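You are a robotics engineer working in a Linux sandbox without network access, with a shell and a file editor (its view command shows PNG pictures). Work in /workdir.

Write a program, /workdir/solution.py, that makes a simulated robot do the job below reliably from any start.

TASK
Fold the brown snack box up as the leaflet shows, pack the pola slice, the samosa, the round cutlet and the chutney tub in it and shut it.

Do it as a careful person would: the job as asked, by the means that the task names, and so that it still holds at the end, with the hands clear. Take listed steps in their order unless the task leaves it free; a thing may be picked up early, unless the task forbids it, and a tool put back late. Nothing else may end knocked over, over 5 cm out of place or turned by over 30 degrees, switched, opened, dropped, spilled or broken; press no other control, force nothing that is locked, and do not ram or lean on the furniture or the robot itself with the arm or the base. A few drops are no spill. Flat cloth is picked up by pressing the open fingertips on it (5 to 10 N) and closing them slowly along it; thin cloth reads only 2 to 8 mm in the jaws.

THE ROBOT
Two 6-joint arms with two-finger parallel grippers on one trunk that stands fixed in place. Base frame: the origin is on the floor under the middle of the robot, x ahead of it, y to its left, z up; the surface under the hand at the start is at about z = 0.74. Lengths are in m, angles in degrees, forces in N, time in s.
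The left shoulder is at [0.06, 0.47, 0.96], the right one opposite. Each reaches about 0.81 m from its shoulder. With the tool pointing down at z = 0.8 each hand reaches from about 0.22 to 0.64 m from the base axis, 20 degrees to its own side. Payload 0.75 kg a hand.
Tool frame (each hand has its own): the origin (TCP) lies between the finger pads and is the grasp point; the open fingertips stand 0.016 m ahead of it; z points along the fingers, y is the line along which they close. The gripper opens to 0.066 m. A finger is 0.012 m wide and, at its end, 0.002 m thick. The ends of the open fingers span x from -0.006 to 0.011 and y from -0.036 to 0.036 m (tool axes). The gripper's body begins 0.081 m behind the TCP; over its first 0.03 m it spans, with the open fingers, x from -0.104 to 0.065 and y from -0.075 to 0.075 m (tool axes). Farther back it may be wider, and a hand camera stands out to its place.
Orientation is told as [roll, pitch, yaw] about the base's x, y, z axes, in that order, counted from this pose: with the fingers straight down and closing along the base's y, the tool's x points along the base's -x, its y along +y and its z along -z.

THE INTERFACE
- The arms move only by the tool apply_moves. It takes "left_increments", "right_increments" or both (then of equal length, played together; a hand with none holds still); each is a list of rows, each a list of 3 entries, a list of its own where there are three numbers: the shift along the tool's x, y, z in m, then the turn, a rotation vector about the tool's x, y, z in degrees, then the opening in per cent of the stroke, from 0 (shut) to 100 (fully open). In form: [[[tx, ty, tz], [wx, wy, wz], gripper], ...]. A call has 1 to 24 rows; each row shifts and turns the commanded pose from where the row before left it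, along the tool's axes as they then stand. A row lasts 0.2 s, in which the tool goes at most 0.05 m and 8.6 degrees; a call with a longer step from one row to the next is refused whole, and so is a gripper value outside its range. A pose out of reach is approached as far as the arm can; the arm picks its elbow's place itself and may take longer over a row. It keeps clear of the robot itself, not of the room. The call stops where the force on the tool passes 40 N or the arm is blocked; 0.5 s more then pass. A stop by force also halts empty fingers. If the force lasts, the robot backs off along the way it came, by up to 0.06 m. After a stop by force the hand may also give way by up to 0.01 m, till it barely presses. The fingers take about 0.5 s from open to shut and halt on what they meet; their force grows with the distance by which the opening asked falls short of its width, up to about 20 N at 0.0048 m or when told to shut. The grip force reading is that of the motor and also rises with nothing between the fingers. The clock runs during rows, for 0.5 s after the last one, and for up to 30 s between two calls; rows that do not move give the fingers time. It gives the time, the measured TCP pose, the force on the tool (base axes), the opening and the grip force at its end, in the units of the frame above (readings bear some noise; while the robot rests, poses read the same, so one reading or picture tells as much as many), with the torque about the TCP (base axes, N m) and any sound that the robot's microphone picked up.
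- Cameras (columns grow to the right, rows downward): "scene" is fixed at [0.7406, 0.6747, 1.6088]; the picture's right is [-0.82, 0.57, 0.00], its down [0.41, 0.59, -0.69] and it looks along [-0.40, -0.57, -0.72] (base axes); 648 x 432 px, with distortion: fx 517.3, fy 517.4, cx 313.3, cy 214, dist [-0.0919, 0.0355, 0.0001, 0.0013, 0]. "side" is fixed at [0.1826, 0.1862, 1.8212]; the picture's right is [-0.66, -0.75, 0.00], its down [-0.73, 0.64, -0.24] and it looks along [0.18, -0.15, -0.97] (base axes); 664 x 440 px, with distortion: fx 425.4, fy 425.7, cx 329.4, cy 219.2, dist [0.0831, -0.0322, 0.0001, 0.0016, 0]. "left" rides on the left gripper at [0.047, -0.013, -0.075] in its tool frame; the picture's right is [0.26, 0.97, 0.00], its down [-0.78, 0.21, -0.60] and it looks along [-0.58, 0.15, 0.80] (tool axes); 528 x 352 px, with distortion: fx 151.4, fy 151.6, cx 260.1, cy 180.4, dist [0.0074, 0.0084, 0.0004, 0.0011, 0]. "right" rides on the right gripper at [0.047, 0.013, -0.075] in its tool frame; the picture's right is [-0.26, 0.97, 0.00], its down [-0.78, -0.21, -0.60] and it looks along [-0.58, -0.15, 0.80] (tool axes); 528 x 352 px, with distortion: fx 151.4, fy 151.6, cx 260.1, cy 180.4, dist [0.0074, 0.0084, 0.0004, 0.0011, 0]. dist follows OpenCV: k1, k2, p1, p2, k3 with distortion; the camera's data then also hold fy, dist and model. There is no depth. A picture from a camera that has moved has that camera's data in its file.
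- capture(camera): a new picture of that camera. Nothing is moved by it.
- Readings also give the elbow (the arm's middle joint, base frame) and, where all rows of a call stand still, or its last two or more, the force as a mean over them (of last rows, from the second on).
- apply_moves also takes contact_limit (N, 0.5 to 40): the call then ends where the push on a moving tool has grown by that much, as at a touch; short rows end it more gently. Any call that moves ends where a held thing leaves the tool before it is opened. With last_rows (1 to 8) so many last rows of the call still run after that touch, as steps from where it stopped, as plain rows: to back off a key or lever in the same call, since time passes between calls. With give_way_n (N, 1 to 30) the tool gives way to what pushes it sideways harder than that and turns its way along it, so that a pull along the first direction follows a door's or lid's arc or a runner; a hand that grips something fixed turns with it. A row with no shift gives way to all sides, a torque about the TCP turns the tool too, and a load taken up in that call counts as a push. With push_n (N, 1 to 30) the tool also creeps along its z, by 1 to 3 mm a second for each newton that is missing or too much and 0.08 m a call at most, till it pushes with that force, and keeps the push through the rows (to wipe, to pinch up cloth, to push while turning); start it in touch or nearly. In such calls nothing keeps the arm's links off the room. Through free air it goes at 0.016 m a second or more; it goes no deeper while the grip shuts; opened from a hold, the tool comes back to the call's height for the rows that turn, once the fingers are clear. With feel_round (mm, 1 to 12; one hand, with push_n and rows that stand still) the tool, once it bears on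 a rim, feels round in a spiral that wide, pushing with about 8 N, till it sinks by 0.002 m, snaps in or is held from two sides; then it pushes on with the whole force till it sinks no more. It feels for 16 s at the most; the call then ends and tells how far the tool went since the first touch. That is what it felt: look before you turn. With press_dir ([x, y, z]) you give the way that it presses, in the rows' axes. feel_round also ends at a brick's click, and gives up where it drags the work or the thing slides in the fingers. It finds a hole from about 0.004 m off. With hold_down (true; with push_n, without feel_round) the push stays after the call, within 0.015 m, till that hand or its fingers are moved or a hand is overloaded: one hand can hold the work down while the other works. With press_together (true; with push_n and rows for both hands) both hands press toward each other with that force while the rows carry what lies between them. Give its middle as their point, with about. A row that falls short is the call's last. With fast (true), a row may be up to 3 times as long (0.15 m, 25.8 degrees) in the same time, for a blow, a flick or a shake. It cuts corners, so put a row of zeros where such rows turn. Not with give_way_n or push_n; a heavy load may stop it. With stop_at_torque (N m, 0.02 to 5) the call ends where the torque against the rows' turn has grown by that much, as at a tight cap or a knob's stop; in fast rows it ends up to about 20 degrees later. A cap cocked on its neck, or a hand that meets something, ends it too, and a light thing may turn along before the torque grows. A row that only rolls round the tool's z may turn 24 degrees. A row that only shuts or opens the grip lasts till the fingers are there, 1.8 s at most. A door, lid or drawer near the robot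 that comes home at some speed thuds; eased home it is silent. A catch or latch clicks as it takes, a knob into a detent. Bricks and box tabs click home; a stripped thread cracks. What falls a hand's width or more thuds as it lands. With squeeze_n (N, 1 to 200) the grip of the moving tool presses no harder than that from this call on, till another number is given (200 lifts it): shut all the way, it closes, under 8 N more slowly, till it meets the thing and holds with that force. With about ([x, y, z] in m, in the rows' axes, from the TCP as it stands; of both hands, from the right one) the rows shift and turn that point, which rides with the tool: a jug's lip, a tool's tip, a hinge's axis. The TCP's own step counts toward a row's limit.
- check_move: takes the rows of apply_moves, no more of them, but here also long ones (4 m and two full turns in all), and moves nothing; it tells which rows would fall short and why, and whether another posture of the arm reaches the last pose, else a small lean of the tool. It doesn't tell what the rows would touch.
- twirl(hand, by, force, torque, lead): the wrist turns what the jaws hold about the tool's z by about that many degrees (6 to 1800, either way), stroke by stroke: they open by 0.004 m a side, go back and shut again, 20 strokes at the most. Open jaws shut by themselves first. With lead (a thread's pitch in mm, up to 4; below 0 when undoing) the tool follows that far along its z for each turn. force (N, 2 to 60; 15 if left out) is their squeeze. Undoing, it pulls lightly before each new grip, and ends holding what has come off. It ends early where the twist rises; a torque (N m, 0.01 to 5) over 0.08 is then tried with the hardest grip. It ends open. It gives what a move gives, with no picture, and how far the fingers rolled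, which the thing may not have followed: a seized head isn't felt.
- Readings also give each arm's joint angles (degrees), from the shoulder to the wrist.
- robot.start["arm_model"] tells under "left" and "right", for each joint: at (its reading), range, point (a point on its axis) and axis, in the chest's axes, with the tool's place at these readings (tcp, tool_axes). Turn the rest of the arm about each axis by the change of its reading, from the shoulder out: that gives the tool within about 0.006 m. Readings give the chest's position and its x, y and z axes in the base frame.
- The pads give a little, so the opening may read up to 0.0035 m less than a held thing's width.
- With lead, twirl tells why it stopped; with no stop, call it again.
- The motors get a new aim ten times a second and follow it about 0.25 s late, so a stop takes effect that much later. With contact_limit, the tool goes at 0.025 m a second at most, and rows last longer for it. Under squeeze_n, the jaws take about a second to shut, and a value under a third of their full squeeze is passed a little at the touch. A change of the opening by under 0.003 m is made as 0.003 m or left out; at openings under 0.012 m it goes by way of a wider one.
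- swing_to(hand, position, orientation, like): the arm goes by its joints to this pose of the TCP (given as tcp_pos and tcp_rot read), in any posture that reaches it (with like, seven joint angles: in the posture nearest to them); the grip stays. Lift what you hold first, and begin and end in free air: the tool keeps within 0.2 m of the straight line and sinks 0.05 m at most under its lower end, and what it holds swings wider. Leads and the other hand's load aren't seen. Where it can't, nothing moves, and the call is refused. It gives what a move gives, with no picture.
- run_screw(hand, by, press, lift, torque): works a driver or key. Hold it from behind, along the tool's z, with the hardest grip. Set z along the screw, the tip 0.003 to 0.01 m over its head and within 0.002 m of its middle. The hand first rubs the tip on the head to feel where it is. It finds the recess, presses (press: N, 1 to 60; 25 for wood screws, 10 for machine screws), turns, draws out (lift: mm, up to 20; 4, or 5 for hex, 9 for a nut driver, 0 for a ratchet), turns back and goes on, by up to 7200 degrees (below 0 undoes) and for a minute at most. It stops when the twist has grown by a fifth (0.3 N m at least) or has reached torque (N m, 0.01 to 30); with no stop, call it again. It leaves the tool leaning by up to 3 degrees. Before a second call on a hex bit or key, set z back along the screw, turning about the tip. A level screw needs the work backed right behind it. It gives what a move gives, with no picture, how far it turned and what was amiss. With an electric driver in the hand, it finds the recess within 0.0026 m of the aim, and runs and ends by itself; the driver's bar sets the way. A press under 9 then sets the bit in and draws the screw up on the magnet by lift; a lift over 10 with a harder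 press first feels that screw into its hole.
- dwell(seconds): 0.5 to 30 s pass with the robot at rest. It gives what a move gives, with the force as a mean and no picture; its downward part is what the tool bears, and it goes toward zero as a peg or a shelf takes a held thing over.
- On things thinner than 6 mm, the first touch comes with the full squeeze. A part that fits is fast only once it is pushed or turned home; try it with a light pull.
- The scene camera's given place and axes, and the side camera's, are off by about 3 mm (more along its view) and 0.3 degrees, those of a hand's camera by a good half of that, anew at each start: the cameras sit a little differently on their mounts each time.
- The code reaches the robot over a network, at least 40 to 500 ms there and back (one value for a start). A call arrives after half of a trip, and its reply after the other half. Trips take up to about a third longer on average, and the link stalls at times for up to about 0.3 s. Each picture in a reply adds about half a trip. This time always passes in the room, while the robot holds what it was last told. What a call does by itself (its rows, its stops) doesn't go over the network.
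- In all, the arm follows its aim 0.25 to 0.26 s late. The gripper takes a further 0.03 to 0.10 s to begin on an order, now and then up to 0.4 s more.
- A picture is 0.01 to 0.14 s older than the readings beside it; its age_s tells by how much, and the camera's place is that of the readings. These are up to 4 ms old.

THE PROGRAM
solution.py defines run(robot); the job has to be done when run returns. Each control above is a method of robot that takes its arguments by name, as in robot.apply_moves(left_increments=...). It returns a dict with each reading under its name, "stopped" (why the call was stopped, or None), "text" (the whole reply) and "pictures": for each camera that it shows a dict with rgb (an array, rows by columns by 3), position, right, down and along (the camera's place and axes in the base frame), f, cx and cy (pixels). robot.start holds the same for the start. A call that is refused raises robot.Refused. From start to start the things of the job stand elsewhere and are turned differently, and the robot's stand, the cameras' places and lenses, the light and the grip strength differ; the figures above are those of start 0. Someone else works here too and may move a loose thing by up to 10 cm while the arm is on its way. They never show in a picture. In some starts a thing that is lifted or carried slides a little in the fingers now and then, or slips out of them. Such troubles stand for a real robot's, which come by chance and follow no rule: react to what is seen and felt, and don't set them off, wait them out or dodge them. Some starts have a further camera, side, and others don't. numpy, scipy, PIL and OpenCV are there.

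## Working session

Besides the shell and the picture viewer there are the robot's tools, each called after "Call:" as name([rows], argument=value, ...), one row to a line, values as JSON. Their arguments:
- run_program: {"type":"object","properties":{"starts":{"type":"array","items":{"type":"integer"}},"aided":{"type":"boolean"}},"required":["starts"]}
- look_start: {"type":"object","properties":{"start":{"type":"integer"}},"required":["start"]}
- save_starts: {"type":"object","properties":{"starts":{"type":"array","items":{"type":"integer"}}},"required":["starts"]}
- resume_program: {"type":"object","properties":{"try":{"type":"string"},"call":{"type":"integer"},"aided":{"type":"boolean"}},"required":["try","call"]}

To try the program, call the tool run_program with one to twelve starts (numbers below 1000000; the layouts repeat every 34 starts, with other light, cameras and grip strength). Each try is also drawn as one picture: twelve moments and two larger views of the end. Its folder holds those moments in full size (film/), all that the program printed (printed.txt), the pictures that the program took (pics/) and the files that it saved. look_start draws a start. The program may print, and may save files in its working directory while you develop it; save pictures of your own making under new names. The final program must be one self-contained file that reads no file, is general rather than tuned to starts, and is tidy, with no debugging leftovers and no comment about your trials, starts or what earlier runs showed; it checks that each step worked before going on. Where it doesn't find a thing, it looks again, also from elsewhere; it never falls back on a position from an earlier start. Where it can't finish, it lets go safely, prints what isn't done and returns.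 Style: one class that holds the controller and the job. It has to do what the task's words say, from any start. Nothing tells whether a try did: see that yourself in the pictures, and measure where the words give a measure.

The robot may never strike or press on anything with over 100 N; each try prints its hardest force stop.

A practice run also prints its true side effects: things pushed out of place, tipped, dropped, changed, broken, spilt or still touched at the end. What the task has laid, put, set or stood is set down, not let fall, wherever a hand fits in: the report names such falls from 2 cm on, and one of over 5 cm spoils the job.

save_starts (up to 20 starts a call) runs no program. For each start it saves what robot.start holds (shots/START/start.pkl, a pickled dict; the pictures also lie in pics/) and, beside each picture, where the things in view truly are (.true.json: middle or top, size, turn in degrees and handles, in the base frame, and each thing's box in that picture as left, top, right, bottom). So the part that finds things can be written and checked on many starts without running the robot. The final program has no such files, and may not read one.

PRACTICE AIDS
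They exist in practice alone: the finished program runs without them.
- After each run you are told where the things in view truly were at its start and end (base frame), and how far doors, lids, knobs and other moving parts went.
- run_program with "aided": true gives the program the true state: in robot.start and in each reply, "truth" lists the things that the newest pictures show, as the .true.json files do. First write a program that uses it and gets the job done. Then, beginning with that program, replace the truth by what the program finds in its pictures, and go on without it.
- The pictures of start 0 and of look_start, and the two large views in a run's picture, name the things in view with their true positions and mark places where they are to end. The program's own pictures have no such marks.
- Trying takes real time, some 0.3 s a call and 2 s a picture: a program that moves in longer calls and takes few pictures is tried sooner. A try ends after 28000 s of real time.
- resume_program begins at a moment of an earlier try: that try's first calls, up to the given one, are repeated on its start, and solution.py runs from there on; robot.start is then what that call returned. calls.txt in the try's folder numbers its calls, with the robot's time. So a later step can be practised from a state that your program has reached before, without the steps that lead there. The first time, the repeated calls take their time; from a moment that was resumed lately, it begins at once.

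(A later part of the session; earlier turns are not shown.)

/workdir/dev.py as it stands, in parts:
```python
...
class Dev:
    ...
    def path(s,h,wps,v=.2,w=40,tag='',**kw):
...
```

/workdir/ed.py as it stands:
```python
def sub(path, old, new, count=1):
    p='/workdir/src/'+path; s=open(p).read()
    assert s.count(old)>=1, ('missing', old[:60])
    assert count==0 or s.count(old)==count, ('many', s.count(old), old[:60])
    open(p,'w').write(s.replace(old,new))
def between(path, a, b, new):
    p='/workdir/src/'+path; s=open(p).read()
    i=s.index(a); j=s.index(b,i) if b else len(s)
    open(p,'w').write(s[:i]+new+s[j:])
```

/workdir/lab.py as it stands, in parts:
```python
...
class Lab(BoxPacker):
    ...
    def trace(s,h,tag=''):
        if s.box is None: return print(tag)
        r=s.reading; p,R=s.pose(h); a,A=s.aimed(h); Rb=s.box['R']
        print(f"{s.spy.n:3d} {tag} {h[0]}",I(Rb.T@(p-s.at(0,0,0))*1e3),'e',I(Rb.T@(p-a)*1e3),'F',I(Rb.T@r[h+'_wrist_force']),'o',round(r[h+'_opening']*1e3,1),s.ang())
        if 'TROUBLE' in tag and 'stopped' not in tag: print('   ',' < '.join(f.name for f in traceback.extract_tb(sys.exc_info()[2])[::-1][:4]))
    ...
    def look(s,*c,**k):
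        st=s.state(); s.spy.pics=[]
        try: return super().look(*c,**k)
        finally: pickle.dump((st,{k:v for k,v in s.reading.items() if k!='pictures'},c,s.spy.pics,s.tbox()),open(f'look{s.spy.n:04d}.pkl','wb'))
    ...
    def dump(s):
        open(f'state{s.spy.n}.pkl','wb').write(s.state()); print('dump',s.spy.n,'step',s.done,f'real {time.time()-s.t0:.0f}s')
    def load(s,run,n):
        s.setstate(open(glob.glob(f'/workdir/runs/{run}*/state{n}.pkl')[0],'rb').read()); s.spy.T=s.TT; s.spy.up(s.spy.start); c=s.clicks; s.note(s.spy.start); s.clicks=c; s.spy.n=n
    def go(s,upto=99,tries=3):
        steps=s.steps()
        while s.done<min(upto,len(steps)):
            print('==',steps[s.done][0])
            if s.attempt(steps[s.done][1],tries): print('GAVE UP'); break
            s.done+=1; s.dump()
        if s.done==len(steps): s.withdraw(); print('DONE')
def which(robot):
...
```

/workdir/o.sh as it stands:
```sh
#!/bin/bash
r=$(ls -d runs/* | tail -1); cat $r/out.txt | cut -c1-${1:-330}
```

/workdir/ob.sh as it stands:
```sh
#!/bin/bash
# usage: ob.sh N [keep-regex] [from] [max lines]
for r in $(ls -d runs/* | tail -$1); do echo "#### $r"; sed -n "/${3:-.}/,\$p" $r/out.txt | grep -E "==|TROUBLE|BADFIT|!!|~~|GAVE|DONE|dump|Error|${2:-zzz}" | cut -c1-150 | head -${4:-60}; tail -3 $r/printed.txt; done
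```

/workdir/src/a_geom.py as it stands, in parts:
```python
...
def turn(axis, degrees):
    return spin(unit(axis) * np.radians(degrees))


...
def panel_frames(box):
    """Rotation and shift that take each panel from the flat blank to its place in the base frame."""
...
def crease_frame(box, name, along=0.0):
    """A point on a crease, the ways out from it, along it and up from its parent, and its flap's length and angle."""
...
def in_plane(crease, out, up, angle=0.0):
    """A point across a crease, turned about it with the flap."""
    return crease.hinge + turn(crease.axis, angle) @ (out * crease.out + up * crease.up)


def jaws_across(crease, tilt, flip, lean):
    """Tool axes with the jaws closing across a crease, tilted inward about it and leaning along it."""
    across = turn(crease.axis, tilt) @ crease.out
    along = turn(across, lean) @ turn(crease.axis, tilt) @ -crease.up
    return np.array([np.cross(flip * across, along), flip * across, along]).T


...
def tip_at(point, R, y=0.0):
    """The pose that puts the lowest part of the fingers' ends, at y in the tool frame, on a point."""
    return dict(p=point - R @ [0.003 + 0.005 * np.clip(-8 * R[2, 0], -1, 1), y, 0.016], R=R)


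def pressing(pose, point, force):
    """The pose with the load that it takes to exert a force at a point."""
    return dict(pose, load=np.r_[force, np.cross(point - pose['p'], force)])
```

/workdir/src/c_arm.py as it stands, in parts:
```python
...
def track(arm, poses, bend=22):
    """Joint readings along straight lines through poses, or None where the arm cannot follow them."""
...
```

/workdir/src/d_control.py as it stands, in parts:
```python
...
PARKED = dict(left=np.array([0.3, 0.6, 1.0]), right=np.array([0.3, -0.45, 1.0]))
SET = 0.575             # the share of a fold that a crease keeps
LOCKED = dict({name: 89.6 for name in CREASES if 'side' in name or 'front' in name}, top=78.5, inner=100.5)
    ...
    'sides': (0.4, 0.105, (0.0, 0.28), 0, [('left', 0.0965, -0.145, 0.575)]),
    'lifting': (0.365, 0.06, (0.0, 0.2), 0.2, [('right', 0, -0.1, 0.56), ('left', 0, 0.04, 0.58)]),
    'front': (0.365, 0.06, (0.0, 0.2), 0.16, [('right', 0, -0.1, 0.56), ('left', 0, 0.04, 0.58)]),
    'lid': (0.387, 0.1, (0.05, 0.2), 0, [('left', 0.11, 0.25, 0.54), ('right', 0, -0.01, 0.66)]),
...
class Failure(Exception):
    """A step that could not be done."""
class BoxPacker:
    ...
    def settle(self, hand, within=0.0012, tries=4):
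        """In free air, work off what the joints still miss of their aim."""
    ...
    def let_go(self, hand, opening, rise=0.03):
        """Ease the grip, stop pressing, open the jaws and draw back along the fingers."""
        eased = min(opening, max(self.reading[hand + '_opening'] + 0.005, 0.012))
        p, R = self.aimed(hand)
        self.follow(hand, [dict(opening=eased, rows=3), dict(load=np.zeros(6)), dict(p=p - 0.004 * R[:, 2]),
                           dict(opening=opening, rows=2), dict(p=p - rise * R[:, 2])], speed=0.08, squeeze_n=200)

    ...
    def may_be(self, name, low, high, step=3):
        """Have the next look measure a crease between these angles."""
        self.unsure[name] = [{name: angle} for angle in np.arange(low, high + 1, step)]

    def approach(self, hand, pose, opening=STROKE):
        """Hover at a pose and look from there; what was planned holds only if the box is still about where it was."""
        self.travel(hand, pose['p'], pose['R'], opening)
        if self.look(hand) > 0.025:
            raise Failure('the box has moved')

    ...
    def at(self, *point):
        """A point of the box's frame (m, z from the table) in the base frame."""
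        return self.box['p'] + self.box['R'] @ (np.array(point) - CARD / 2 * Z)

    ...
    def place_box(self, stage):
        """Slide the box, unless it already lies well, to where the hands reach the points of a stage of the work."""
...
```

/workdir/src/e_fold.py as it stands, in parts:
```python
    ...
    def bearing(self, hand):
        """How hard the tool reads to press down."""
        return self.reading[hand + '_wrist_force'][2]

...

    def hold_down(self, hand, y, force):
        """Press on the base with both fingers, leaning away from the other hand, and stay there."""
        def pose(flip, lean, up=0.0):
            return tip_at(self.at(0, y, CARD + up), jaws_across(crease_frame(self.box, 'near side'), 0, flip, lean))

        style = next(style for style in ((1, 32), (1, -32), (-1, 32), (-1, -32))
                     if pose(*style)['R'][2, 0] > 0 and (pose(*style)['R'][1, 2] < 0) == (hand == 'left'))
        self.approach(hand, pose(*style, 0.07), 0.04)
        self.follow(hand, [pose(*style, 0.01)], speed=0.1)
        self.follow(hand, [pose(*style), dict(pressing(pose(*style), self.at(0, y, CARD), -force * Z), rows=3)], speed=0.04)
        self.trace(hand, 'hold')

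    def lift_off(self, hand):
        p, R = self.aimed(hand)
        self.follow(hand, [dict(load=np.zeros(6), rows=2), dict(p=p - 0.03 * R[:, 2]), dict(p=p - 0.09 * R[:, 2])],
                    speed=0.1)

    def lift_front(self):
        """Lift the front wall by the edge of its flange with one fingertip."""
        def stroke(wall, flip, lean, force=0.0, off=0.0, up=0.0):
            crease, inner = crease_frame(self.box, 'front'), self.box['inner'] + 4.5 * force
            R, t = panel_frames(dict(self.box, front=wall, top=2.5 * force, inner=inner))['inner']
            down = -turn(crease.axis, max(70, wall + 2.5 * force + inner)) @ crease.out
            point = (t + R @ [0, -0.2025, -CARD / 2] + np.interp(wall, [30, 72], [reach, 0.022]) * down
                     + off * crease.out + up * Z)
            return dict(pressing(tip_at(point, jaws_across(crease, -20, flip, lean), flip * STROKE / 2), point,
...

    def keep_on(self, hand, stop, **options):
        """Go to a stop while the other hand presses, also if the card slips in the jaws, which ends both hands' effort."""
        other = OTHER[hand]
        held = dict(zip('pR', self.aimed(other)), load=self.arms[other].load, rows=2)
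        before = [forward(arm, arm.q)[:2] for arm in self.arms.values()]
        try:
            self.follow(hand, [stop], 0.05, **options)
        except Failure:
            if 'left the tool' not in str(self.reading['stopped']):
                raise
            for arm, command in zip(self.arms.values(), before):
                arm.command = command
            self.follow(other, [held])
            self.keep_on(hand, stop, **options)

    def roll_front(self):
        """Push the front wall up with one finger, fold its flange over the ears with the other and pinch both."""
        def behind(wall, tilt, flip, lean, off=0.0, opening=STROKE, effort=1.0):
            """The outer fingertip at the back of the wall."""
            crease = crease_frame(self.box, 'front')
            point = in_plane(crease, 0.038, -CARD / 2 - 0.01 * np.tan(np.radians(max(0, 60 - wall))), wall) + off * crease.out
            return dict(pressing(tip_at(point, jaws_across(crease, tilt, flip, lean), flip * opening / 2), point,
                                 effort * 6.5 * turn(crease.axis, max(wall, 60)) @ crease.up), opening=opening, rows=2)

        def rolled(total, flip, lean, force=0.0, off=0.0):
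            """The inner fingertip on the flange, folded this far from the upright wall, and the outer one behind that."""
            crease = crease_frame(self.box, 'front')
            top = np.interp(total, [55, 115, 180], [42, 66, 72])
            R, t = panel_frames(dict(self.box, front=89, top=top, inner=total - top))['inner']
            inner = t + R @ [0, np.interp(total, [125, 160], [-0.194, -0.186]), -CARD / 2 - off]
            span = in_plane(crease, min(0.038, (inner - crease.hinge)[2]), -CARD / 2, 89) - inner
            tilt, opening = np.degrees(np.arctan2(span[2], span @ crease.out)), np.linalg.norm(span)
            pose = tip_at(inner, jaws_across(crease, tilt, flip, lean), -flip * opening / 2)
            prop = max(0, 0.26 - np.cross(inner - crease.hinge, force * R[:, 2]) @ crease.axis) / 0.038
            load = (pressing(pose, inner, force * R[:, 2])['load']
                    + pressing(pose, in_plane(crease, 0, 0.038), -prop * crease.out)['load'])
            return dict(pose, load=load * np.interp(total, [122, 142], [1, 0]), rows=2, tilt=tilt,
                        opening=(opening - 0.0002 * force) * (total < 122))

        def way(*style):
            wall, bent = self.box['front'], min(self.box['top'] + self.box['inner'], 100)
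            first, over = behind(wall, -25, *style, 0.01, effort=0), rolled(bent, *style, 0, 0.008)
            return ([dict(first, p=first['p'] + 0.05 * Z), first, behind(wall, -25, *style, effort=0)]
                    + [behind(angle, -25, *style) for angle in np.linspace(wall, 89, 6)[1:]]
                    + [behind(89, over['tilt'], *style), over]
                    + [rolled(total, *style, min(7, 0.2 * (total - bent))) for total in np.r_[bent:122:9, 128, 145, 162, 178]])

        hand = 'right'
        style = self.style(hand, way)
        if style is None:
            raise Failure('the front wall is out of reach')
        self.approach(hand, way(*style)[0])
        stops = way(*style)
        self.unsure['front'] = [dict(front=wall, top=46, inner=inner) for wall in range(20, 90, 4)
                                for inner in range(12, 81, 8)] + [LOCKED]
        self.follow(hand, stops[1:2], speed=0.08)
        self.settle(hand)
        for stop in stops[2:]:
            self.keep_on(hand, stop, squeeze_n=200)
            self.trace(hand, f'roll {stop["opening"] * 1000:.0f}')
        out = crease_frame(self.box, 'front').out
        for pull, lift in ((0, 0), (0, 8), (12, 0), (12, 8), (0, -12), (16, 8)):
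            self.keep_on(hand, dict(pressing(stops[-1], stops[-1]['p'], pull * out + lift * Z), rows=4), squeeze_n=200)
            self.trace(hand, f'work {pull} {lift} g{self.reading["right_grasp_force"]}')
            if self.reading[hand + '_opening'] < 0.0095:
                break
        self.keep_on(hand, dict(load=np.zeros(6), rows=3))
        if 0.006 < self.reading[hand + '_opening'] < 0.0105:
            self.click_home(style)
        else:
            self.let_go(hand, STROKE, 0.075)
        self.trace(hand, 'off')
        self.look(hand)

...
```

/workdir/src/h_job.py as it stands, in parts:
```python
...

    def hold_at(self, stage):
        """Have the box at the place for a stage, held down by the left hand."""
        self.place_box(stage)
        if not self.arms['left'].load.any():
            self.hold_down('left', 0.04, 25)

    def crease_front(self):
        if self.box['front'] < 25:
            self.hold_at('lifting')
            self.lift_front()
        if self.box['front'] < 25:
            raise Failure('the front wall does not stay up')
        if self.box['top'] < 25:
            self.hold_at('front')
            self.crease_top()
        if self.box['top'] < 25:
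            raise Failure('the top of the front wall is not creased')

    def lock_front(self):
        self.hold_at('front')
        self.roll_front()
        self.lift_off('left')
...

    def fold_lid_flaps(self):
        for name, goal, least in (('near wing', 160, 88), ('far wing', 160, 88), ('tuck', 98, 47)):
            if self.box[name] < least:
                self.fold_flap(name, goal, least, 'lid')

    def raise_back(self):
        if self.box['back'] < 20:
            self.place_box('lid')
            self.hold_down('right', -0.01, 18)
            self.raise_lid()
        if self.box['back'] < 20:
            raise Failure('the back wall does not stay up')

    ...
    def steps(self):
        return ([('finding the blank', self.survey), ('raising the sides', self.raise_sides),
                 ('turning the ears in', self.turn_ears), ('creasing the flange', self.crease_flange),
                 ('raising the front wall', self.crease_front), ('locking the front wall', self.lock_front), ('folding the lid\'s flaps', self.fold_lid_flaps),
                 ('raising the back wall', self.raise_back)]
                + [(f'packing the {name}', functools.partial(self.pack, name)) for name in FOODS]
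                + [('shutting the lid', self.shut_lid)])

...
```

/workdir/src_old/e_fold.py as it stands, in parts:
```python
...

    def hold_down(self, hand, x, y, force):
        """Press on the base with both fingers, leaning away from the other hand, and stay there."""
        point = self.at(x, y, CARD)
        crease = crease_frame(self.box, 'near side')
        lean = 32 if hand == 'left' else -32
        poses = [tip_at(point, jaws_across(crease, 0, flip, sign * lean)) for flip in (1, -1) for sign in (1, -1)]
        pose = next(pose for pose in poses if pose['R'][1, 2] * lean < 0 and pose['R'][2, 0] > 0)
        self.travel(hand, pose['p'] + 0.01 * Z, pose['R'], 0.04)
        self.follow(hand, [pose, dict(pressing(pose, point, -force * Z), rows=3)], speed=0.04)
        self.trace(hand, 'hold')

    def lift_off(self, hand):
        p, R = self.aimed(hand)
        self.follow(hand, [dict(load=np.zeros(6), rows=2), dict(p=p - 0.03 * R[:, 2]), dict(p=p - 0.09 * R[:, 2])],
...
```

```bash
cd /workdir; ./ob.sh 3 'place|dwell|off.*([nf]s|inner|top|front)=' . 60 | cut -c1-130
```

```text
#### runs/103_start17
== turning the ears in
219 place sides 410,265 0.000 now 0.016 l 61,98,94 e 4,0,1 F 3,-1,-2 o 65.8 fbe=88
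dump 237 step 3 real 60s
== creasing the flange
247 off l 1,-181,83 e -2,-3,-2 F 2,0,-2 o 64.3 top=0 inner=16
263 off l 6,-180,84 e 3,0,0 F 0,0,-3 o 65.5 top=0 inner=26 T=408,256,-8
279 off l 5,-176,83 e 2,4,-1 F 0,2,-3 o 65.8 top=0 inner=43 T=407,262,-7
dump 282 step 4 real 102s
== raising the front wall
282 place lifting 370,140 0.037 now 0.223 l 6,-181,83 e 2,4,-1 F 0,2,-3 o 65.8 
304 TROUBLE the front wall does not stay up l 0,47,17 e 0,1,0 F -1,2,23 o 40.2 
329 TROUBLE the front wall does not stay up l 2,47,17 e 1,1,0 F -2,0,24 o 39.6 
351 TROUBLE the front wall does not stay up l 2,48,17 e 0,2,-1 F -4,2,26 o 40.0 
GAVE UP
#### runs/104_start2
== turning the ears in
262 place sides 410,265 0.000 now 0.003 l 70,-99,92 e 0,3,0 F -1,0,-3 o 65.7 ffe=85 T=441,269,-7
290 place sides 410,265 0.000 now 0.007 l 59,98,93 e -1,2,-1 F -1,0,-1 o 65.7 fbe=88 T=417,257,11
dump 306 step 3 real 72s
== creasing the flange
306 place sides 410,265 0.000 now 0.025 l -46,96,94 e 0,0,1 F 0,0,-3 o 65.7 nbe=89 T=395,251,-5
325 off l 3,-177,84 e 0,1,0 F -1,1,-2 o 66.1 top=-1 inner=14 T=412,269,-1
338 off l 3,-183,83 e 0,-3,-1 F 0,1,-3 o 66.1 top=0 inner=24
354 off l 1,-179,83 e -2,0,-1 F 0,1,-2 o 66.1 top=0 inner=33 T=415,273,-4
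370 dwell l 1,-145,27 e -2,1,-1 F 6,-6,20 o 40.3 T=415,274,-4
373 off l 1,-160,83 e -2,1,-1 F 0,-1,-3 o 66.1 top=1 inner=43 T=414,276,-4
dump 376 step 4 real 136s
== raising the front wall
376 place lifting 375,80 0.000 now 0.255 l 3,-162,83 e -2,1,-1 F 0,-1,-3 o 66.1 
397 off r 5,-122,138 e 2,0,0 F -1,0,-3 o 66.1 front=40 top=2 inner=44 nfe=86 ffe=85
410 dwell r 0,-126,49 e -3,19,20 F -4,4,21 o 10.3 
412 off r 4,-126,110 e 1,-1,-2 F 0,0,-2 o 66.1 front=40 top=12 inner=36
dump 413 step 5 real 175s
#### runs/105_start25
== turning the ears in
333 place sides 450,280 0.016 now 0.042 l 63,101,95 e 1,-1,1 F 0,-1,-2 o 65.8 fbe=88 T=471,272,4
dump 349 step 3 real 66s
== creasing the flange
359 off l 5,-182,83 e 2,-4,-1 F 0,-1,-3 o 66.1 top=0 inner=16 T=444,273,-5
375 off l 3,-178,84 e 0,1,-1 F 0,0,-2 o 66.1 top=0 inner=26 T=444,278,-5
   !! 385 apply_moves stopped in row 4 (left hand): the held thing left the tool; the commanded pose is now the measured one []
385 TROUBLE the left arm was stopped l 4,-161,18 e 0,0,0 F 0,-2,5 o 4.6 top=5 T=444,276,-5
dump 396 step 4 real 112s
== raising the front wall
396 place lifting 400,165 0.074 now 0.299 l 3,-165,83 e 0,-3,0 F 0,1,1 o 66.1 top=1 inner=40 nfe=86 T=449,296,-6
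420 off r 2,-126,139 e 0,-2,-1 F 0,1,-3 o 66.1 front=41 top=2 inner=41 nfe=87 ffe=85
423 place front 400,125 0.040 now 0.075 l 0,48,16 e 0,0,-1 F 0,0,23 o 40.3 
454 dwell r 4,-149,23 e -1,-5,-8 F -2,-1,5 o 4.3 
456 off r -5,-123,113 e 1,1,1 F -1,-1,-2 o 66.1 front=28 top=34 inner=34
dump 459 step 5 real 181s
```

```bash
cd /workdir; sed -n '/raising the front/,$p' runs/103_start17/out.txt | cut -c1-130 | head -24; echo; sed -n '/raising the front/,$p' runs/104_start2/out.txt | cut -c1-130 | tail -16; echo; sed -n '/place front/,$p' runs/105_start25/out.txt | cut -c1-130 | tail -14
```

```text
== raising the front wall
282 place lifting 370,140 0.037 now 0.223 l 6,-181,83 e 2,4,-1 F 0,2,-3 o 65.8 
284 FIT 115 0.80 d -1,1 -0.5 
285 grip near side 0 (-1, 0) l -98,-1,38 e -1,2,-2 F 1,-1,5 o 2.2 ns=89 T=405,262,-8
288 FIT 88 0.66 d -2,2 -0.1 
293 FIT 345 0.76 d -2,0 0.3 
295 hold l 0,47,17 e 0,1,0 F 0,3,22 o 40.2 ns=86 T=374,135,0
297 FIT 100 0.81 d 0,1 0.1 
300 under (-1, 0) 14 r 4,-173,46 e 1,0,0 F 1,1,-3 o 65.9 
302 lifted r 5,-60,89 e 2,-5,-5 F -4,-7,0 o 65.9 
303 off r 4,-124,137 e 1,-1,-1 F 1,0,-2 o 65.9 
304 FIT 106 0.73 d -1,1 0.2 front=0/0
304 TROUBLE the front wall does not stay up l 0,47,17 e 0,1,0 F -1,2,23 o 40.2 
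    crease_front < attempt
312 FIT 369 0.84 d -1,0 0.2 
316 FIT 337 0.74 d -1,0 0.3 
318 hold l 1,47,17 e 1,1,0 F -1,0,24 o 39.8 T=373,135,0
320 FIT 86 0.75 d 0,1 0.1 
325 under (-1, 0) 14 r 3,-173,46 e 0,0,0 F 0,0,-3 o 65.9 
327 lifted r 4,-60,87 e 1,-5,-7 F -5,-7,1 o 65.9 
328 off r 3,-126,137 e 0,-3,-2 F 0,0,-2 o 65.9 
329 FIT 107 0.75 d -2,1 0.5 front=0/1
329 TROUBLE the front wall does not stay up l 2,47,17 e 1,1,0 F -2,0,24 o 39.6 
    crease_front < attempt

396 lifted r 4,-59,93 e 1,-4,-1 F -4,-6,3 o 66.1 front=78 top=10 inner=76 nfe=89 ffe=88
397 off r 5,-122,138 e 2,0,0 F -1,0,-3 o 66.1 front=40 top=2 inner=44 nfe=86 ffe=85
398 FIT 87 0.64 d -2,0 -0.5 front=43/40
401 FIT 83 0.69 d -2,0 -0.2 
402 around (-1, 0) r 3,-118,46 e 0,0,0 F -1,-1,1 o 66.1 
403 clamp r 2,-125,49 e -1,13,5 F 6,13,-3 o 7.2 front=61 top=7 inner=33 ns=88 fs=85 T=373,75,-1
404 lower 0.17 r 0,-127,49 e -3,11,4 F -1,6,2 o 8.4 front=59 top=11 inner=34 T=372,74,-1
405 lower 0.33 r 0,-127,49 e -3,11,4 F -1,7,4 o 9.5 front=58 top=12 inner=36 T=372,73,-1
406 lower 0.50 r 0,-127,49 e -3,12,6 F -3,6,7 o 9.9 top=14
407 lower 0.67 r 0,-128,49 e -3,14,9 F -3,6,11 o 10.3 front=56 top=21
408 lower 0.83 r 0,-127,49 e -3,16,14 F -3,4,16 o 10.3 top=26 inner=34
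409 lower 1.00 r 0,-126,50 e -3,19,20 F -4,4,20 o 10.3 front=57 top=28
410 dwell r 0,-126,49 e -3,19,20 F -4,4,21 o 10.3 
412 off r 4,-126,110 e 1,-1,-2 F 0,0,-2 o 66.1 front=40 top=12 inner=36
413 FIT 73 0.73 d -3,0 0.4 front=39/40 top=30/12! inner=20/36!
dump 413 step 5 real 175s

437 hold l 1,47,16 e 1,0,-1 F 0,-2,23 o 40.3 ns=87 T=399,124,0
442 FIT 234 0.64 d 1,-1 0.1 
446 around (-1, 10) r 6,-119,48 e 1,-1,0 F -1,-1,-3 o 66.1 
447 clamp r 5,-130,49 e 0,8,3 F 8,15,-6 o 7.5 front=56 top=8 inner=34 T=398,123,-1
448 lower 0.17 r 3,-130,49 e -2,8,3 F -1,3,2 o 7.8 top=11 T=397,122,-1
449 lower 0.33 r 3,-131,49 e -2,8,3 F -2,4,4 o 8.7 front=54 top=13
450 lower 0.50 r 3,-131,49 e -2,9,5 F -3,4,6 o 9.3 top=15
451 lower 0.67 r 3,-133,47 e -2,8,6 F -3,1,8 o 9.9 front=48 top=29
452 lower 0.83 r 3,-138,40 e -2,4,4 F -4,-1,8 o 10.4 front=34 top=55 inner=26
453 lower 1.00 r 4,-149,23 e -1,-5,-8 F -2,-2,4 o 4.6 front=6 top=66 inner=39
454 dwell r 4,-149,23 e -1,-5,-8 F -2,-1,5 o 4.3 
456 off r -5,-123,113 e 1,1,1 F -1,-1,-2 o 66.1 front=28 top=34 inner=34
459 FIT 234 0.66 d 1,-1 0.2 front=27/28 top=48/34! inner=20/34!
dump 459 step 5 real 181s
```

```bash
cd /workdir; grep -h "under\|lifted" runs/104_start2/out.txt runs/105_start25/out.txt runs/09[67]*/out.txt | cut -c1-120; grep -h "inner=.*/" runs/103_start17/out.txt | cut -c1-100; grep -h "inner=.*/" runs/104_start2/out.txt runs/105_start25/out.txt| cut -c1-100
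```

```text
394 under (-1, 0) 14 r 5,-172,47 e 2,0,1 F 1,1,2 o 66.1 
396 lifted r 4,-59,93 e 1,-4,-1 F -4,-6,3 o 66.1 front=78 top=10 inner=76 nfe=89 ffe=88
417 under (-1, 20) 14 r 2,-174,45 e 0,0,-1 F 4,5,-3 o 66.1 
419 lifted r 2,-58,94 e 0,-1,-2 F -5,-7,3 o 66.1 front=78 top=10 inner=72 nfe=88 ffe=88
301 under (-1, 0) 14 r 4,-172,46 e 1,0,1 F 0,-1,-2 o 65.9 
303 lifted r 3,-58,91 e 0,-3,-2 F -5,-8,4 o 65.9 front=76 top=19 inner=66
250 FIT 291 0.82 d -2,0 -0.0 inner=15/16
266 FIT 282 0.84 d -2,0 0.4 inner=24/26
282 FIT 276 0.83 d -1,0 -0.3 inner=43/43
328 FIT 286 0.83 d -2,1 -0.7 inner=13/14
341 FIT 282 0.86 d -2,0 -0.6 inner=23/24
357 FIT 268 0.84 d -2,1 0.1 inner=32/33
376 FIT 278 0.82 d -1,0 -0.1 inner=44/43
413 FIT 73 0.73 d -3,0 0.4 front=39/40 top=30/12! inner=20/36!
362 FIT 310 0.76 d 0,-1 0.5 inner=15/16
378 FIT 322 0.79 d 0,-1 -0.1 inner=25/26
393 FIT 395 0.84 d 0,-1 0.4 inner=41/40
459 FIT 234 0.66 d 1,-1 0.2 front=27/28 top=48/34! inner=20/34!
```

```bash
cd /workdir; ls runs/103_start17/ runs/103_start17/film | head -70 | tr '\n' ' '; sed -n '296,305p' runs/103_start17/calls.txt | tr '\n' ';'; python3 - <<'EOF'
import sys,pickle; sys.path.insert(0,'/workdir')
from lab import *
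for f in ['103_start17/look0297','103_start17/look0304','104_start2/look0391']:
    g=glob.glob('/workdir/runs/'+f+'*') or sorted(glob.glob('/workdir/runs/'+f[:-1]+'*'))
    st,rd,c,pics,tb=pickle.load(open(g[0],'rb')); d=pickle.loads(st); a=d['arms']['right']
    print(g[0][-30:],d['box']['p'],tb['p'],{k:round(d['box'][k]) for k in('front','top','inner')},{k:round(tb[k]) for k in('front','top','inner')}); print(np.round(a.error,3), rd['right_joint angles'])
EOF
```

```text
runs/103_start17/: calls.txt film film.png fit0194_0.jpg fit0201_0.jpg fit0203_0.jpg fit0210_0.jpg fit0212_0.jpg fit0219_0.jpg fit0223_0.jpg fit0223_1.jpg fit0223_2.jpg fit0227_0.jpg fit0230_0.jpg fit0237_0.jpg fit0240_0.jpg fit0250_0.jpg fit0250_1.jpg fit0250_2.jpg fit0253_0.jpg fit0266_0.jpg fit0266_1.jpg fit0266_2.jpg fit0269_0.jpg fit0282_0.jpg fit0282_1.jpg fit0282_2.jpg fit0284_0.jpg fit0288_0.jpg fit0293_0.jpg fit0293_1.jpg fit0293_2.jpg fit0297_0.jpg fit0304_0.jpg fit0312_0.jpg fit0312_1.jpg fit0312_2.jpg fit0316_0.jpg fit0316_1.jpg fit0316_2.jpg fit0320_0.jpg fit0329_0.jpg fit0337_0.jpg fit0337_1.jpg fit0337_2.jpg fit0341_0.jpg fit0341_1.jpg fit0341_2.jpg fit0345_0.jpg fit0351_0.jpg look0194.pkl look0201.pkl look0203.pkl look0210.pkl look0212.pkl look0219.pkl look0223.pkl look0227.pkl look0230.pkl look0237.pkl look0240.pkl look0250.pkl look0253.pkl look0266.pkl look0269.pkl look0282.pkl look0284.pkl look0288.pkl look0293.pkl 296 540.0 s apply_moves;297 540.1 s capture;298 542.1 s apply_moves;299 542.9 s apply_moves;300 543.7 s apply_moves;301 549.1 s apply_moves;302 550.6 s apply_moves;303 552.8 s apply_moves;304 552.9 s capture;305 556.1 s apply_moves;/runs/103_start17/look0297.pkl [0.3695 0.1392 0.7415] [0.374  0.135  0.7415] {'front': 0, 'top': 0, 'inner': 42} {'front': 0, 'top': 0, 'inner':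 43}
[-0.005  0.     0.009  0.048 -0.02  -0.015 -0.001 -0.001  0.001  0.002 -0.002 -0.002 -0.001  0.001 -0.    -0.    -0.    -0.   ] [50.2, 33.9, 0.0, 82.8, 14.3, 50.1, 40.3]
/runs/103_start17/look0304.pkl [0.3707 0.1399 0.7415] [0.374  0.135  0.7415] {'front': 0, 'top': 0, 'inner': 43} {'front': 0, 'top': 0, 'inner': 43}
[-0.005  0.003  0.006  0.048 -0.02  -0.015 -0.001 -0.001  0.002  0.002 -0.001 -0.002 -0.001  0.001 -0.    -0.     0.    -0.   ] [53.4, 40.0, 0.0, 66.8, 11.3, 58.7, 47.7]
r/runs/104_start2/look0398.pkl [0.3738 0.0805 0.7415] [0.374  0.076  0.7415] {'front': 0, 'top': 0, 'inner': 44} {'front': 40, 'top': 2, 'inner': 44}
[-0.024 -0.003  0.003  0.094  0.008  0.053  0.    -0.002  0.001  0.004  0.004 -0.009  0.001  0.001  0.    -0.002 -0.001  0.   ] [50.8, 31.4, 0.0, 82.5, 10.6, 51.4, 38.0]
```

```bash
cd /workdir; cat > solution.py <<'EOF'
import sys; sys.path.insert(0,'/workdir')
from lab import *
class L(Lab):
    def follow(s,h,stops,*a,**k):
        if h=='right' and len(stops)>10:
            for st in stops:
                super().follow(h,[st],*a,**k); s.trace(h,'st')
                if s.spy.n%2: cv2.imwrite(f'p{s.spy.n}.png',s.reading['pictures']['right']['rgb'][...,::-1].astype('u1')) if 'right' in s.reading['pictures'] else None
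        else: super().follow(h,stops,*a,**k)
def run(robot):
    s=L(robot,*which(robot)); s.hold_at('lifting'); s.lift_front()
EOF
```

```text
(no output)
```

Call:
resume_program(try="runs/103_start17", call=282, aided=true)

```text
start 17: the program ran to its end; ended at 558 s after 31 calls; force stops 0; side effects: snack box is still touched; picture: runs/106_start17/film.png
truly, at the start (base frame, m): brown snack box middle [0.393, 0.122, 0.741], turned 32.0 degrees; pola slice middle [0.539, -0.193, 0.761], turned -101.0 degrees; brown snack box inside top [0.392, 0.124, 0.743], turned 32.0 degrees; samosa middle [0.458, -0.177, 0.759], turned -101.0 degrees; round cutlet middle [0.375, -0.16, 0.759], turned 79.0 degrees; chutney tub middle [0.294, -0.144, 0.761], turned -101.0 degrees; small white board middle [0.416, -0.169, 0.745], turned -101.0 degrees; brown snack box left front ear middle [0.358, -0.05, 0.741], turned to -0.0 degrees (shut 90.0, open 0.0); brown snack box left side middle [0.291, 0.058, 0.741], turned to 0.0 degrees (shut 90.0, open 0.0); brown snack box back wall middle [0.327, 0.229, 0.741], turned to -0.0 degrees (shut 90.0, open 0.0); brown snack box left back ear middle [0.225, 0.165, 0.741], turned to 0.0 degrees (shut 90.0, open 0.0); brown snack box inner wall middle [0.488, -0.031, 0.741], turned to 0.0 degrees (shut 90.0, open 0.0); brown snack box wall top middle [0.474, -0.008, 0.741], turned to -0.0 degrees (shut 90.0, open 0.0); brown snack box front wall middle [0.46, 0.015, 0.741], turned to -0.0 degrees (shut 90.0, open 0.0); brown snack box right side middle [0.496, 0.186, 0.741], turned to 0.0 degrees (shut 90.0, open 0.0); brown snack box right back ear middle [0.429, 0.292, 0.741], turned to 0.0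 degrees (shut 90.0, open 0.0)
truly, at the end (base frame, m): brown snack box middle [0.373, 0.135, 0.741], turned 0.0 degrees; pola slice middle [0.539, -0.193, 0.761], turned -101.0 degrees; brown snack box inside top [0.373, 0.137, 0.743], turned 0.0 degrees; samosa middle [0.458, -0.178, 0.759], turned -101.0 degrees; round cutlet middle [0.375, -0.161, 0.759], turned 79.0 degrees; chutney tub middle [0.294, -0.145, 0.761], turned -101.0 degrees; brown snack box back wall middle [0.373, 0.261, 0.741], turned to 0.1 degrees (shut 90.0, open 0.0); brown snack box left back ear middle [0.302, 0.234, 0.767], turned to 89.5 degrees (shut 90.0, open 0.0); brown snack box right back ear middle [0.444, 0.234, 0.767], turned to 87.6 degrees (shut 90.0, open 0.0); brown snack box left side middle [0.275, 0.135, 0.766], turned to 86.0 degrees (shut 90.0, open 0.0); brown snack box right side middle [0.471, 0.135, 0.766], turned to 86.4 degrees (shut 90.0, open 0.0); brown snack box inner wall middle [0.373, -0.039, 0.758], turned to 43.0 degrees (shut 90.0, open 0.0); brown snack box right front ear middle [0.442, 0.034, 0.767], turned to 85.2 degrees (shut 90.0, open 0.0); brown snack box left front ear middle [0.304, 0.035, 0.767], turned to 87.0 degrees (shut 90.0, open 0.0); brown snack box front wall middle [0.373, 0.009, 0.742], turned to 0.4 degrees (shut 90.0, open 0.0); brown snack box wall top middle [0.373, -0.018, 0.742], turned to -0.0 degrees (shut 90.0, open 0.0)
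truly, parts that move: brown snack box left front ear turns from 90 (shut) to 0 (open) degrees: -0 at the start, -9.8 to 153.4 on the way, 87 at the end; brown snack box left side turns from 90 (shut) to 0 (open) degrees: 0 at the start, 0 to 89.6 on the way, 86 at the end; brown snack box back wall turns from 90 (shut) to 0 (open) degrees: -0 at the start, -0.5 to 0.2 on the way, 0.1 at the end; brown snack box left back ear turns from 90 (shut) to 0 (open) degrees: 0 at the start, -9.7 to 157 on the way, 89.5 at the end; brown snack box inner wall turns from 90 (shut) to 0 (open) degrees: 0 at the start, 0 to 84.3 on the way, 43 at the end; brown snack box wall top turns from 90 (shut) to 0 (open) degrees: -0 at the start, -0.3 to 11.1 on the way, -0 at the end; brown snack box front wall turns from 90 (shut) to 0 (open) degrees: -0 at the start, -0.3 to 14.2 on the way, 0.4 at the end; brown snack box right side turns from 90 (shut) to 0 (open) degrees: 0 at the start, 0 to 86.8 on the way, 86.4 at the end
```

```bash
cd /workdir; ./o.sh 130 | tail -20; ls runs/106*/ | tr '\n' ' '
```

```text
288 FIT 92 0.69 d -1,2 -0.1 
291 FIT 89 0.61 d -1,0 0.2 
293 hold l 0,47,17 e 0,0,0 F 0,0,22 o 40.5 ns=86 T=373,135,0
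295 FIT 94 0.75 d 0,0 -0.1 
299 under (-1, 0) 14 r 3,-173,46 e 0,-1,0 F 0,0,-4 o 65.9 
300 st r 6,-162,47 e 3,-2,1 F -3,-5,0 o 65.9 
301 st r 5,-155,53 e 2,-1,1 F -3,-5,2 o 65.9 front=3 top=2 inner=48
302 st r 4,-138,70 e 1,0,0 F -2,-7,0 o 65.9 front=11 top=6 inner=63
303 st r 3,-131,78 e 0,-1,-1 F -4,-8,-1 o 65.9 front=14 top=7 inner=70
304 st r 3,-123,85 e 0,-2,-3 F -4,-9,0 o 65.9 top=9 inner=77
305 st r -1,-108,92 e -4,2,0 F -4,-6,1 o 65.9 front=0 top=0 inner=43
306 st r -1,-98,94 e -4,1,-2 F -4,-6,1 o 65.9 
307 st r 1,-89,95 e -2,-1,-3 F -4,-7,0 o 65.9 
308 st r 2,-81,93 e -1,-3,-4 F -5,-7,1 o 65.9 
309 st r 3,-70,91 e 0,-3,-5 F -4,-7,0 o 65.9 
310 st r 6,-60,89 e 3,-5,-5 F -5,-7,0 o 65.9 
311 st r 6,-59,89 e 3,-3,-5 F -5,-7,0 o 65.9 
311 lifted r 6,-59,89 e 3,-3,-5 F -5,-7,0 o 65.9 
312 off r 5,-125,138 e 2,-2,-1 F 0,0,-2 o 65.9 
313 FIT 109 0.76 d -1,0 0.1 front=0/0
calls.txt film film.png fit0284_0.jpg fit0288_0.jpg fit0291_0.jpg fit0295_0.jpg fit0313_0.jpg look0284.pkl look0288.pkl look0291.pkl look0295.pkl look0313.pkl out.txt pics printed.txt solution.py 
```

```bash
cd /workdir; cp src/e_fold.py src_old/e_fold_v2.py; cat > /tmp/e.py <<'EOF'
from ed import *
between('e_fold.py','    def hold_down(','    def lift_off','''    def hold_down(self, hand, x, y, force):
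        """Press on the base with both fingers, leaning away from the other hand, and stay there."""
        def pose(flip, lean, up=0.0):
            return tip_at(self.at(x, y, CARD + up), jaws_across(crease_frame(self.box, 'near side'), 0, flip, lean))

        style = next(style for style in ((1, 32), (1, -32), (-1, 32), (-1, -32))
                     if pose(*style)['R'][2, 0] > 0 and (pose(*style)['R'][1, 2] < 0) == (hand == 'left'))
        self.approach(hand, pose(*style, 0.07), 0.036)
        self.follow(hand, [pose(*style, 0.01)], speed=0.1)
        self.follow(hand, [pose(*style), dict(pressing(pose(*style), self.at(x, y, CARD), -force * Z), rows=3)], speed=0.04)
        self.trace(hand, 'hold')

''')
between('e_fold.py','    def lift_front(','    def keep_on','''    def on_flange(self, wall, top, inner, depth):
        """A point on the back of the flange at this depth from its edge, and the way into it there."""
        R, t = panel_frames(dict(self.box, front=wall, top=top, inner=inner))['inner']
        return t + R @ [-NEAR_END, depth - 0.2025, -CARD / 2], R[:, 2]

    def lift_front(self):
        """Lift the front wall by the back of its flange with one fingertip."""
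        def stroke(wall, effort, flip, lean, off=0.0, up=0.0):
            crease, top, inner = crease_frame(self.box, 'front'), 9 * effort, self.box['inner'] + 28 * effort
            edge, normal = self.on_flange(wall, top, inner, 0)
            down = -turn(crease.axis, max(70, wall + top + inner)) @ crease.out
            point = edge + np.interp(wall, [0, 20, 72], [reach, 0.018, 0.022]) * down + off * crease.out + up * Z
            return dict(pressing(tip_at(point, jaws_across(crease, -20, flip, lean), flip * STROKE / 2), point,
                                 5 * effort * turn(crease.axis, 15) @ normal), opening=STROKE)

        def way(*style):
            wall = self.box['front']
            return ([stroke(wall, 0, *style, 0.012, up) for up in (0.07, 0.02, 0)] + [stroke(wall, 0, *style)]
                    + [stroke(angle, min(1, 0.2 + (angle - wall) / 20), *style) for angle in np.linspace(wall, 84, 12)])

        hand = 'right'
        reach = np.clip(0.0465 * np.sin(np.radians(self.box['front'] + self.box['inner'])) - 0.002, 0.006, 0.014)
        style = self.style(hand, way)
        if style is None:
            raise Failure('the front wall is out of reach')
        self.approach(hand, way(*style)[0])
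        stops = way(*style)
        self.may_be('front', 0, 60, 2)
        self.follow(hand, stops[1:3], speed=0.08)
        self.settle(hand)
        self.trace(hand, f'under {style} {reach * 1000:.0f}')
        self.follow(hand, stops[3:] + [dict(rows=8)], speed=0.06)
        self.trace(hand, 'lifted')
        self.follow(hand, [stroke(70, 0.6, *style), stroke(45, 0, *style), stroke(45, 0, *style, 0.012),
                           stroke(45, 0, *style, 0.012, 0.04)], speed=0.1)
        self.trace(hand, 'off')
        self.look(hand)

''')
between('e_fold.py','    def roll_front(',None,'''    def roll_front(self):
        """Push the front wall up by its flange, fold that over the ears and pinch it to the wall."""
        def raised(share, flip, lean, off=0.0, up=0.0):
            """The inner fingertip on the flange, this far on the way to the upright wall."""
            crease, box = crease_frame(self.box, 'front'), self.box
            point, normal = self.on_flange(box['front'] + share * (89 - box['front']), box['top'] + 9 * share,
                                           box['inner'] + 28 * share, 0.009)
            point = point - off * normal + up * Z
            return dict(pressing(tip_at(point, jaws_across(crease, -26, flip, lean), -flip * STROKE / 2), point,
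                                 5 * share * normal), opening=STROKE, rows=2)

        def rolled(total, flip, lean):
            """The inner fingertip on the flange, folded this far from the upright wall, and the outer one behind that."""
            crease = crease_frame(self.box, 'front', NEAR_END)
            top = max(self.box['top'] + 9, np.interp(total, [95, 180], [15, 68]))
            inner, normal = self.on_flange(89, top, total - top, np.interp(total, [125, 160], [0.009, 0.014]))
            span = in_plane(crease, min(0.038, (inner - crease.hinge)[2]), -CARD / 2, 89) - inner
            tilt, opening = np.degrees(np.arctan2(span[2], span @ crease.out)), np.linalg.norm(span)
            pose = tip_at(inner, jaws_across(crease, tilt, flip, lean), -flip * opening / 2)
            prop = max(0, 0.26 - np.cross(inner - crease.hinge, 7 * normal) @ crease.axis) / 0.038
            load = (pressing(pose, inner, 7 * normal)['load']
                    + pressing(pose, in_plane(crease, 0, 0.038), -prop * crease.out)['load'])
            return dict(pose, load=load * np.interp(total, [122, 142], [1, 0]), opening=(opening - 0.0014) * (total < 122),
                        rows=2)

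        def way(*style):
            bent = min(self.box['top'] + self.box['inner'] + 40, 113)
            return ([raised(0, *style, 0.01, up) for up in (0.03, 0)]
                    + [raised(share, *style) for share in np.linspace(0, 1, 7)]
                    + [rolled(total, *style) for total in np.r_[bent:122:8, 128, 145, 162, 178]])

        hand = 'right'
        style = self.style(hand, way)
        if style is None:
            raise Failure('the front wall is out of reach')
        self.approach(hand, way(*style)[0])
        stops = way(*style)
        self.unsure['front'] = [dict(front=wall, top=0.4 * total - 12, inner=0.6 * total + 12) for wall in range(20, 70, 4)
                                for total in range(36, 125, 8)]
        self.follow(hand, stops[1:2], speed=0.08)
        self.settle(hand)
        for stop in stops[2:]:
            self.keep_on(hand, stop, squeeze_n=200)
            self.trace(hand, f'roll {stop["opening"] * 1000:.0f}')
        self.keep_on(hand, dict(load=np.r_[-3 * Z, 0, 0, 0], rows=4))
        self.trace(hand, f'pinched {style}')
        if 0.006 < self.reading[hand + '_opening'] < 0.012:
            self.dump()
            self.click_home()
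        self.let_go(hand, STROKE, 0.075)
        self.trace(hand, 'off')
        self.look(hand)

    def click_home(self):
        """While the right hand pinches the front wall, press on its far end with the left till its tabs click."""
        def pose(flip, lean, up=0.0, force=0.0):
            point, R = self.at(0.07, -0.0955, 0.053 + up), jaws_across(crease_frame(self.box, 'near side'), 0, flip, lean)
            return dict(pressing(dict(p=point - R @ [0.003, 0, 0.016], R=R), point, -force * Z), opening=0)

        hand = 'left'
        flip = np.sign(self.pose(hand)[1][:, 1] @ crease_frame(self.box, 'near side').out)
        style = next(((flip, lean) for lean in (15, -15, 22, -22, 30, -30, 38, -38) if pose(flip, lean)['R'][1, 2] < 0
                      and track(self.arms[hand], [pose(flip, lean, 0.025), pose(flip, lean)]) is not None), None)
        if style is None:
            raise Failure('the top of the front wall is out of reach')
        opened, self.unsure = self.unsure, {}
        self.box.update(LOCKED, top=68, inner=111)
        self.lift_off(hand)
        self.follow(hand, [pose(*style, 0.025)], squeeze_n=200)
        self.trace(hand, f'over {style}')
        self.look(hand)
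        self.follow(hand, [pose(*style, 0.006)], speed=0.06)
        self.settle(hand)
        self.trace(hand, 'settled')
        for squeeze in (13, 200, 9):
            self.follow('right', [dict(rows=3)], squeeze_n=squeeze)
            self.trace('right', f'squeeze {squeeze}')
            for force in (5, 12, 19, 26, 32):
                if not self.clicks and self.bearing(hand) < 28:
                    self.follow(hand, [dict(pose(*style, 0, force), rows=3)], speed=0.03)
                    self.trace(hand, f'press {force}')
            self.follow(hand, [dict(pose(*style, 0.001), rows=2)])
            if self.clicks:
                self.box.update(LOCKED)
                break
        else:
            self.unsure = opened
        self.lift_off(hand)
''')
sub('d_control.py',"SET = 0.575 ","NEAR_END = 0.04         # how far from its middle, toward the robot, the front wall is worked\nSET = 0.575 ")
between('h_job.py','    def hold_at(','    def fold_lid_flaps','''    def hold_at(self, stage):
        """Have the box at the place for a stage, held down by the left hand."""
        self.place_box(stage)
        if not self.arms['left'].load.any():
            self.hold_down('left', -NEAR_END, 0.04, 25)

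    def raise_front(self):
        if self.box['front'] < 25:
            self.hold_at('lifting')
            self.lift_front()
        if self.box['front'] < 25:
            raise Failure('the front wall does not stay up')

    def lock_front(self):
        if self.box['front'] < 84:
            self.hold_at('front')
            self.roll_front()
        if self.box['front'] < 84:
            raise Failure('the front wall is not locked')

''')
sub('h_job.py','self.crease_front)','self.raise_front)')
sub('h_job.py',"self.hold_down('right', -0.01, 18)","self.hold_down('right', 0, -0.01, 18)")
sub('d_control.py',"""0.2, [('right', 0, -0.1, 0.56), ('left', 0, 0.04, 0.58)]),""","""0.2, [('right', -0.04, -0.1, 0.56), ('left', -0.04, 0.04, 0.58)]),""")
sub('d_control.py',"""0.16, [('right', 0, -0.1, 0.56), ('left', 0, 0.04, 0.58)]),""","""0.16, [('right', -0.04, -0.1, 0.57), ('left', 0.07, -0.095, 0.61)]),""")
EOF
python3 /tmp/e.py; grep -n "hold_down" src/*.py | cut -c1-120; cat > solution.py <<'EOF'
import sys; sys.path.insert(0,'/workdir')
from lab import *
def run(robot):
    s=Lab(robot,*which(robot)); s.go(6,1)
EOF
```

```text
src/e_fold.py:164:    def hold_down(self, hand, x, y, force):
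src/h_job.py:24:            self.hold_down('left', -NEAR_END, 0.04, 25)
src/h_job.py:48:            self.hold_down('right', 0, -0.01, 18)
```

Call:
resume_program(try="runs/103_start17", call=282, aided=true)

```text
start 17: the program ran to its end; ended at 577 s after 43 calls; force stops 0; side effects: snack box front is still touched; snack box inner is still touched; picture: runs/107_start17/film.png
truly, at the start (base frame, m): brown snack box middle [0.393, 0.122, 0.741], turned 32.0 degrees; pola slice middle [0.539, -0.193, 0.761], turned -101.0 degrees; brown snack box inside top [0.392, 0.124, 0.743], turned 32.0 degrees; samosa middle [0.458, -0.177, 0.759], turned -101.0 degrees; round cutlet middle [0.375, -0.16, 0.759], turned 79.0 degrees; chutney tub middle [0.294, -0.144, 0.761], turned -101.0 degrees; small white board middle [0.416, -0.169, 0.745], turned -101.0 degrees; brown snack box left front ear middle [0.358, -0.05, 0.741], turned to -0.0 degrees (shut 90.0, open 0.0); brown snack box left side middle [0.291, 0.058, 0.741], turned to 0.0 degrees (shut 90.0, open 0.0); brown snack box back wall middle [0.327, 0.229, 0.741], turned to -0.0 degrees (shut 90.0, open 0.0); brown snack box left back ear middle [0.225, 0.165, 0.741], turned to 0.0 degrees (shut 90.0, open 0.0); brown snack box inner wall middle [0.488, -0.031, 0.741], turned to 0.0 degrees (shut 90.0, open 0.0); brown snack box wall top middle [0.474, -0.008, 0.741], turned to -0.0 degrees (shut 90.0, open 0.0); brown snack box front wall middle [0.46, 0.015, 0.741], turned to -0.0 degrees (shut 90.0, open 0.0); brown snack box right side middle [0.496, 0.186, 0.741], turned to 0.0 degrees (shut 90.0, open 0.0); brown snack box right back ear middle [0.429, 0.292, 0.741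], turned to 0.0 degrees (shut 90.0, open 0.0)
truly, at the end (base frame, m): brown snack box middle [0.391, 0.126, 0.742], turned -2.0 degrees; pola slice middle [0.539, -0.193, 0.761], turned -101.0 degrees; brown snack box inside top [0.391, 0.127, 0.743], turned -2.0 degrees; samosa middle [0.458, -0.178, 0.759], turned -101.0 degrees; round cutlet middle [0.375, -0.161, 0.759], turned 79.0 degrees; chutney tub middle [0.294, -0.145, 0.761], turned -101.0 degrees; brown snack box wall top middle [0.388, 0.027, 0.792], turned to 34.2 degrees (shut 90.0, open 0.0); brown snack box left front ear middle [0.32, 0.029, 0.766], turned to 89.9 degrees (shut 90.0, open 0.0); brown snack box inner wall middle [0.388, 0.035, 0.772], turned to 130.2 degrees (shut 90.0, open 0.0); brown snack box front wall middle [0.388, 0.024, 0.766], turned to 90.6 degrees (shut 90.0, open 0.0); brown snack box right side middle [0.487, 0.123, 0.766], turned to 89.4 degrees (shut 90.0, open 0.0); brown snack box left side middle [0.294, 0.128, 0.766], turned to 89.4 degrees (shut 90.0, open 0.0); brown snack box right back ear middle [0.463, 0.223, 0.766], turned to 87.6 degrees (shut 90.0, open 0.0); brown snack box left back ear middle [0.323, 0.23, 0.767], turned to 81.7 degrees (shut 90.0, open 0.0); brown snack box back wall middle [0.394, 0.251, 0.742], turned to -0.5 degrees (shut 90.0, open 0.0); small white board middle [0.416, -0.17, 0.745], turned -101.0 degrees
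truly, parts that move: brown snack box left front ear turns from 90 (shut) to 0 (open) degrees: -0 at the start, -0 to 89.9 on the way, 89.9 at the end; brown snack box left side turns from 90 (shut) to 0 (open) degrees: 0 at the start, 0 to 89.7 on the way, 89.4 at the end; brown snack box back wall turns from 90 (shut) to 0 (open) degrees: -0 at the start, -0.5 to 0.1 on the way, -0.5 at the end; brown snack box left back ear turns from 90 (shut) to 0 (open) degrees: 0 at the start, 0 to 89.5 on the way, 81.7 at the end; brown snack box inner wall turns from 90 (shut) to 0 (open) degrees: 0 at the start, 0 to 135 on the way, 130.2 at the end; brown snack box wall top turns from 90 (shut) to 0 (open) degrees: -0 at the start, -0 to 34.2 on the way, 34.2 at the end; brown snack box front wall turns from 90 (shut) to 0 (open) degrees: -0 at the start, -0.1 to 90.6 on the way, 90.6 at the end; brown snack box right side turns from 90 (shut) to 0 (open) degrees: 0 at the start, 0 to 89.4 on the way, 89.4 at the end
```

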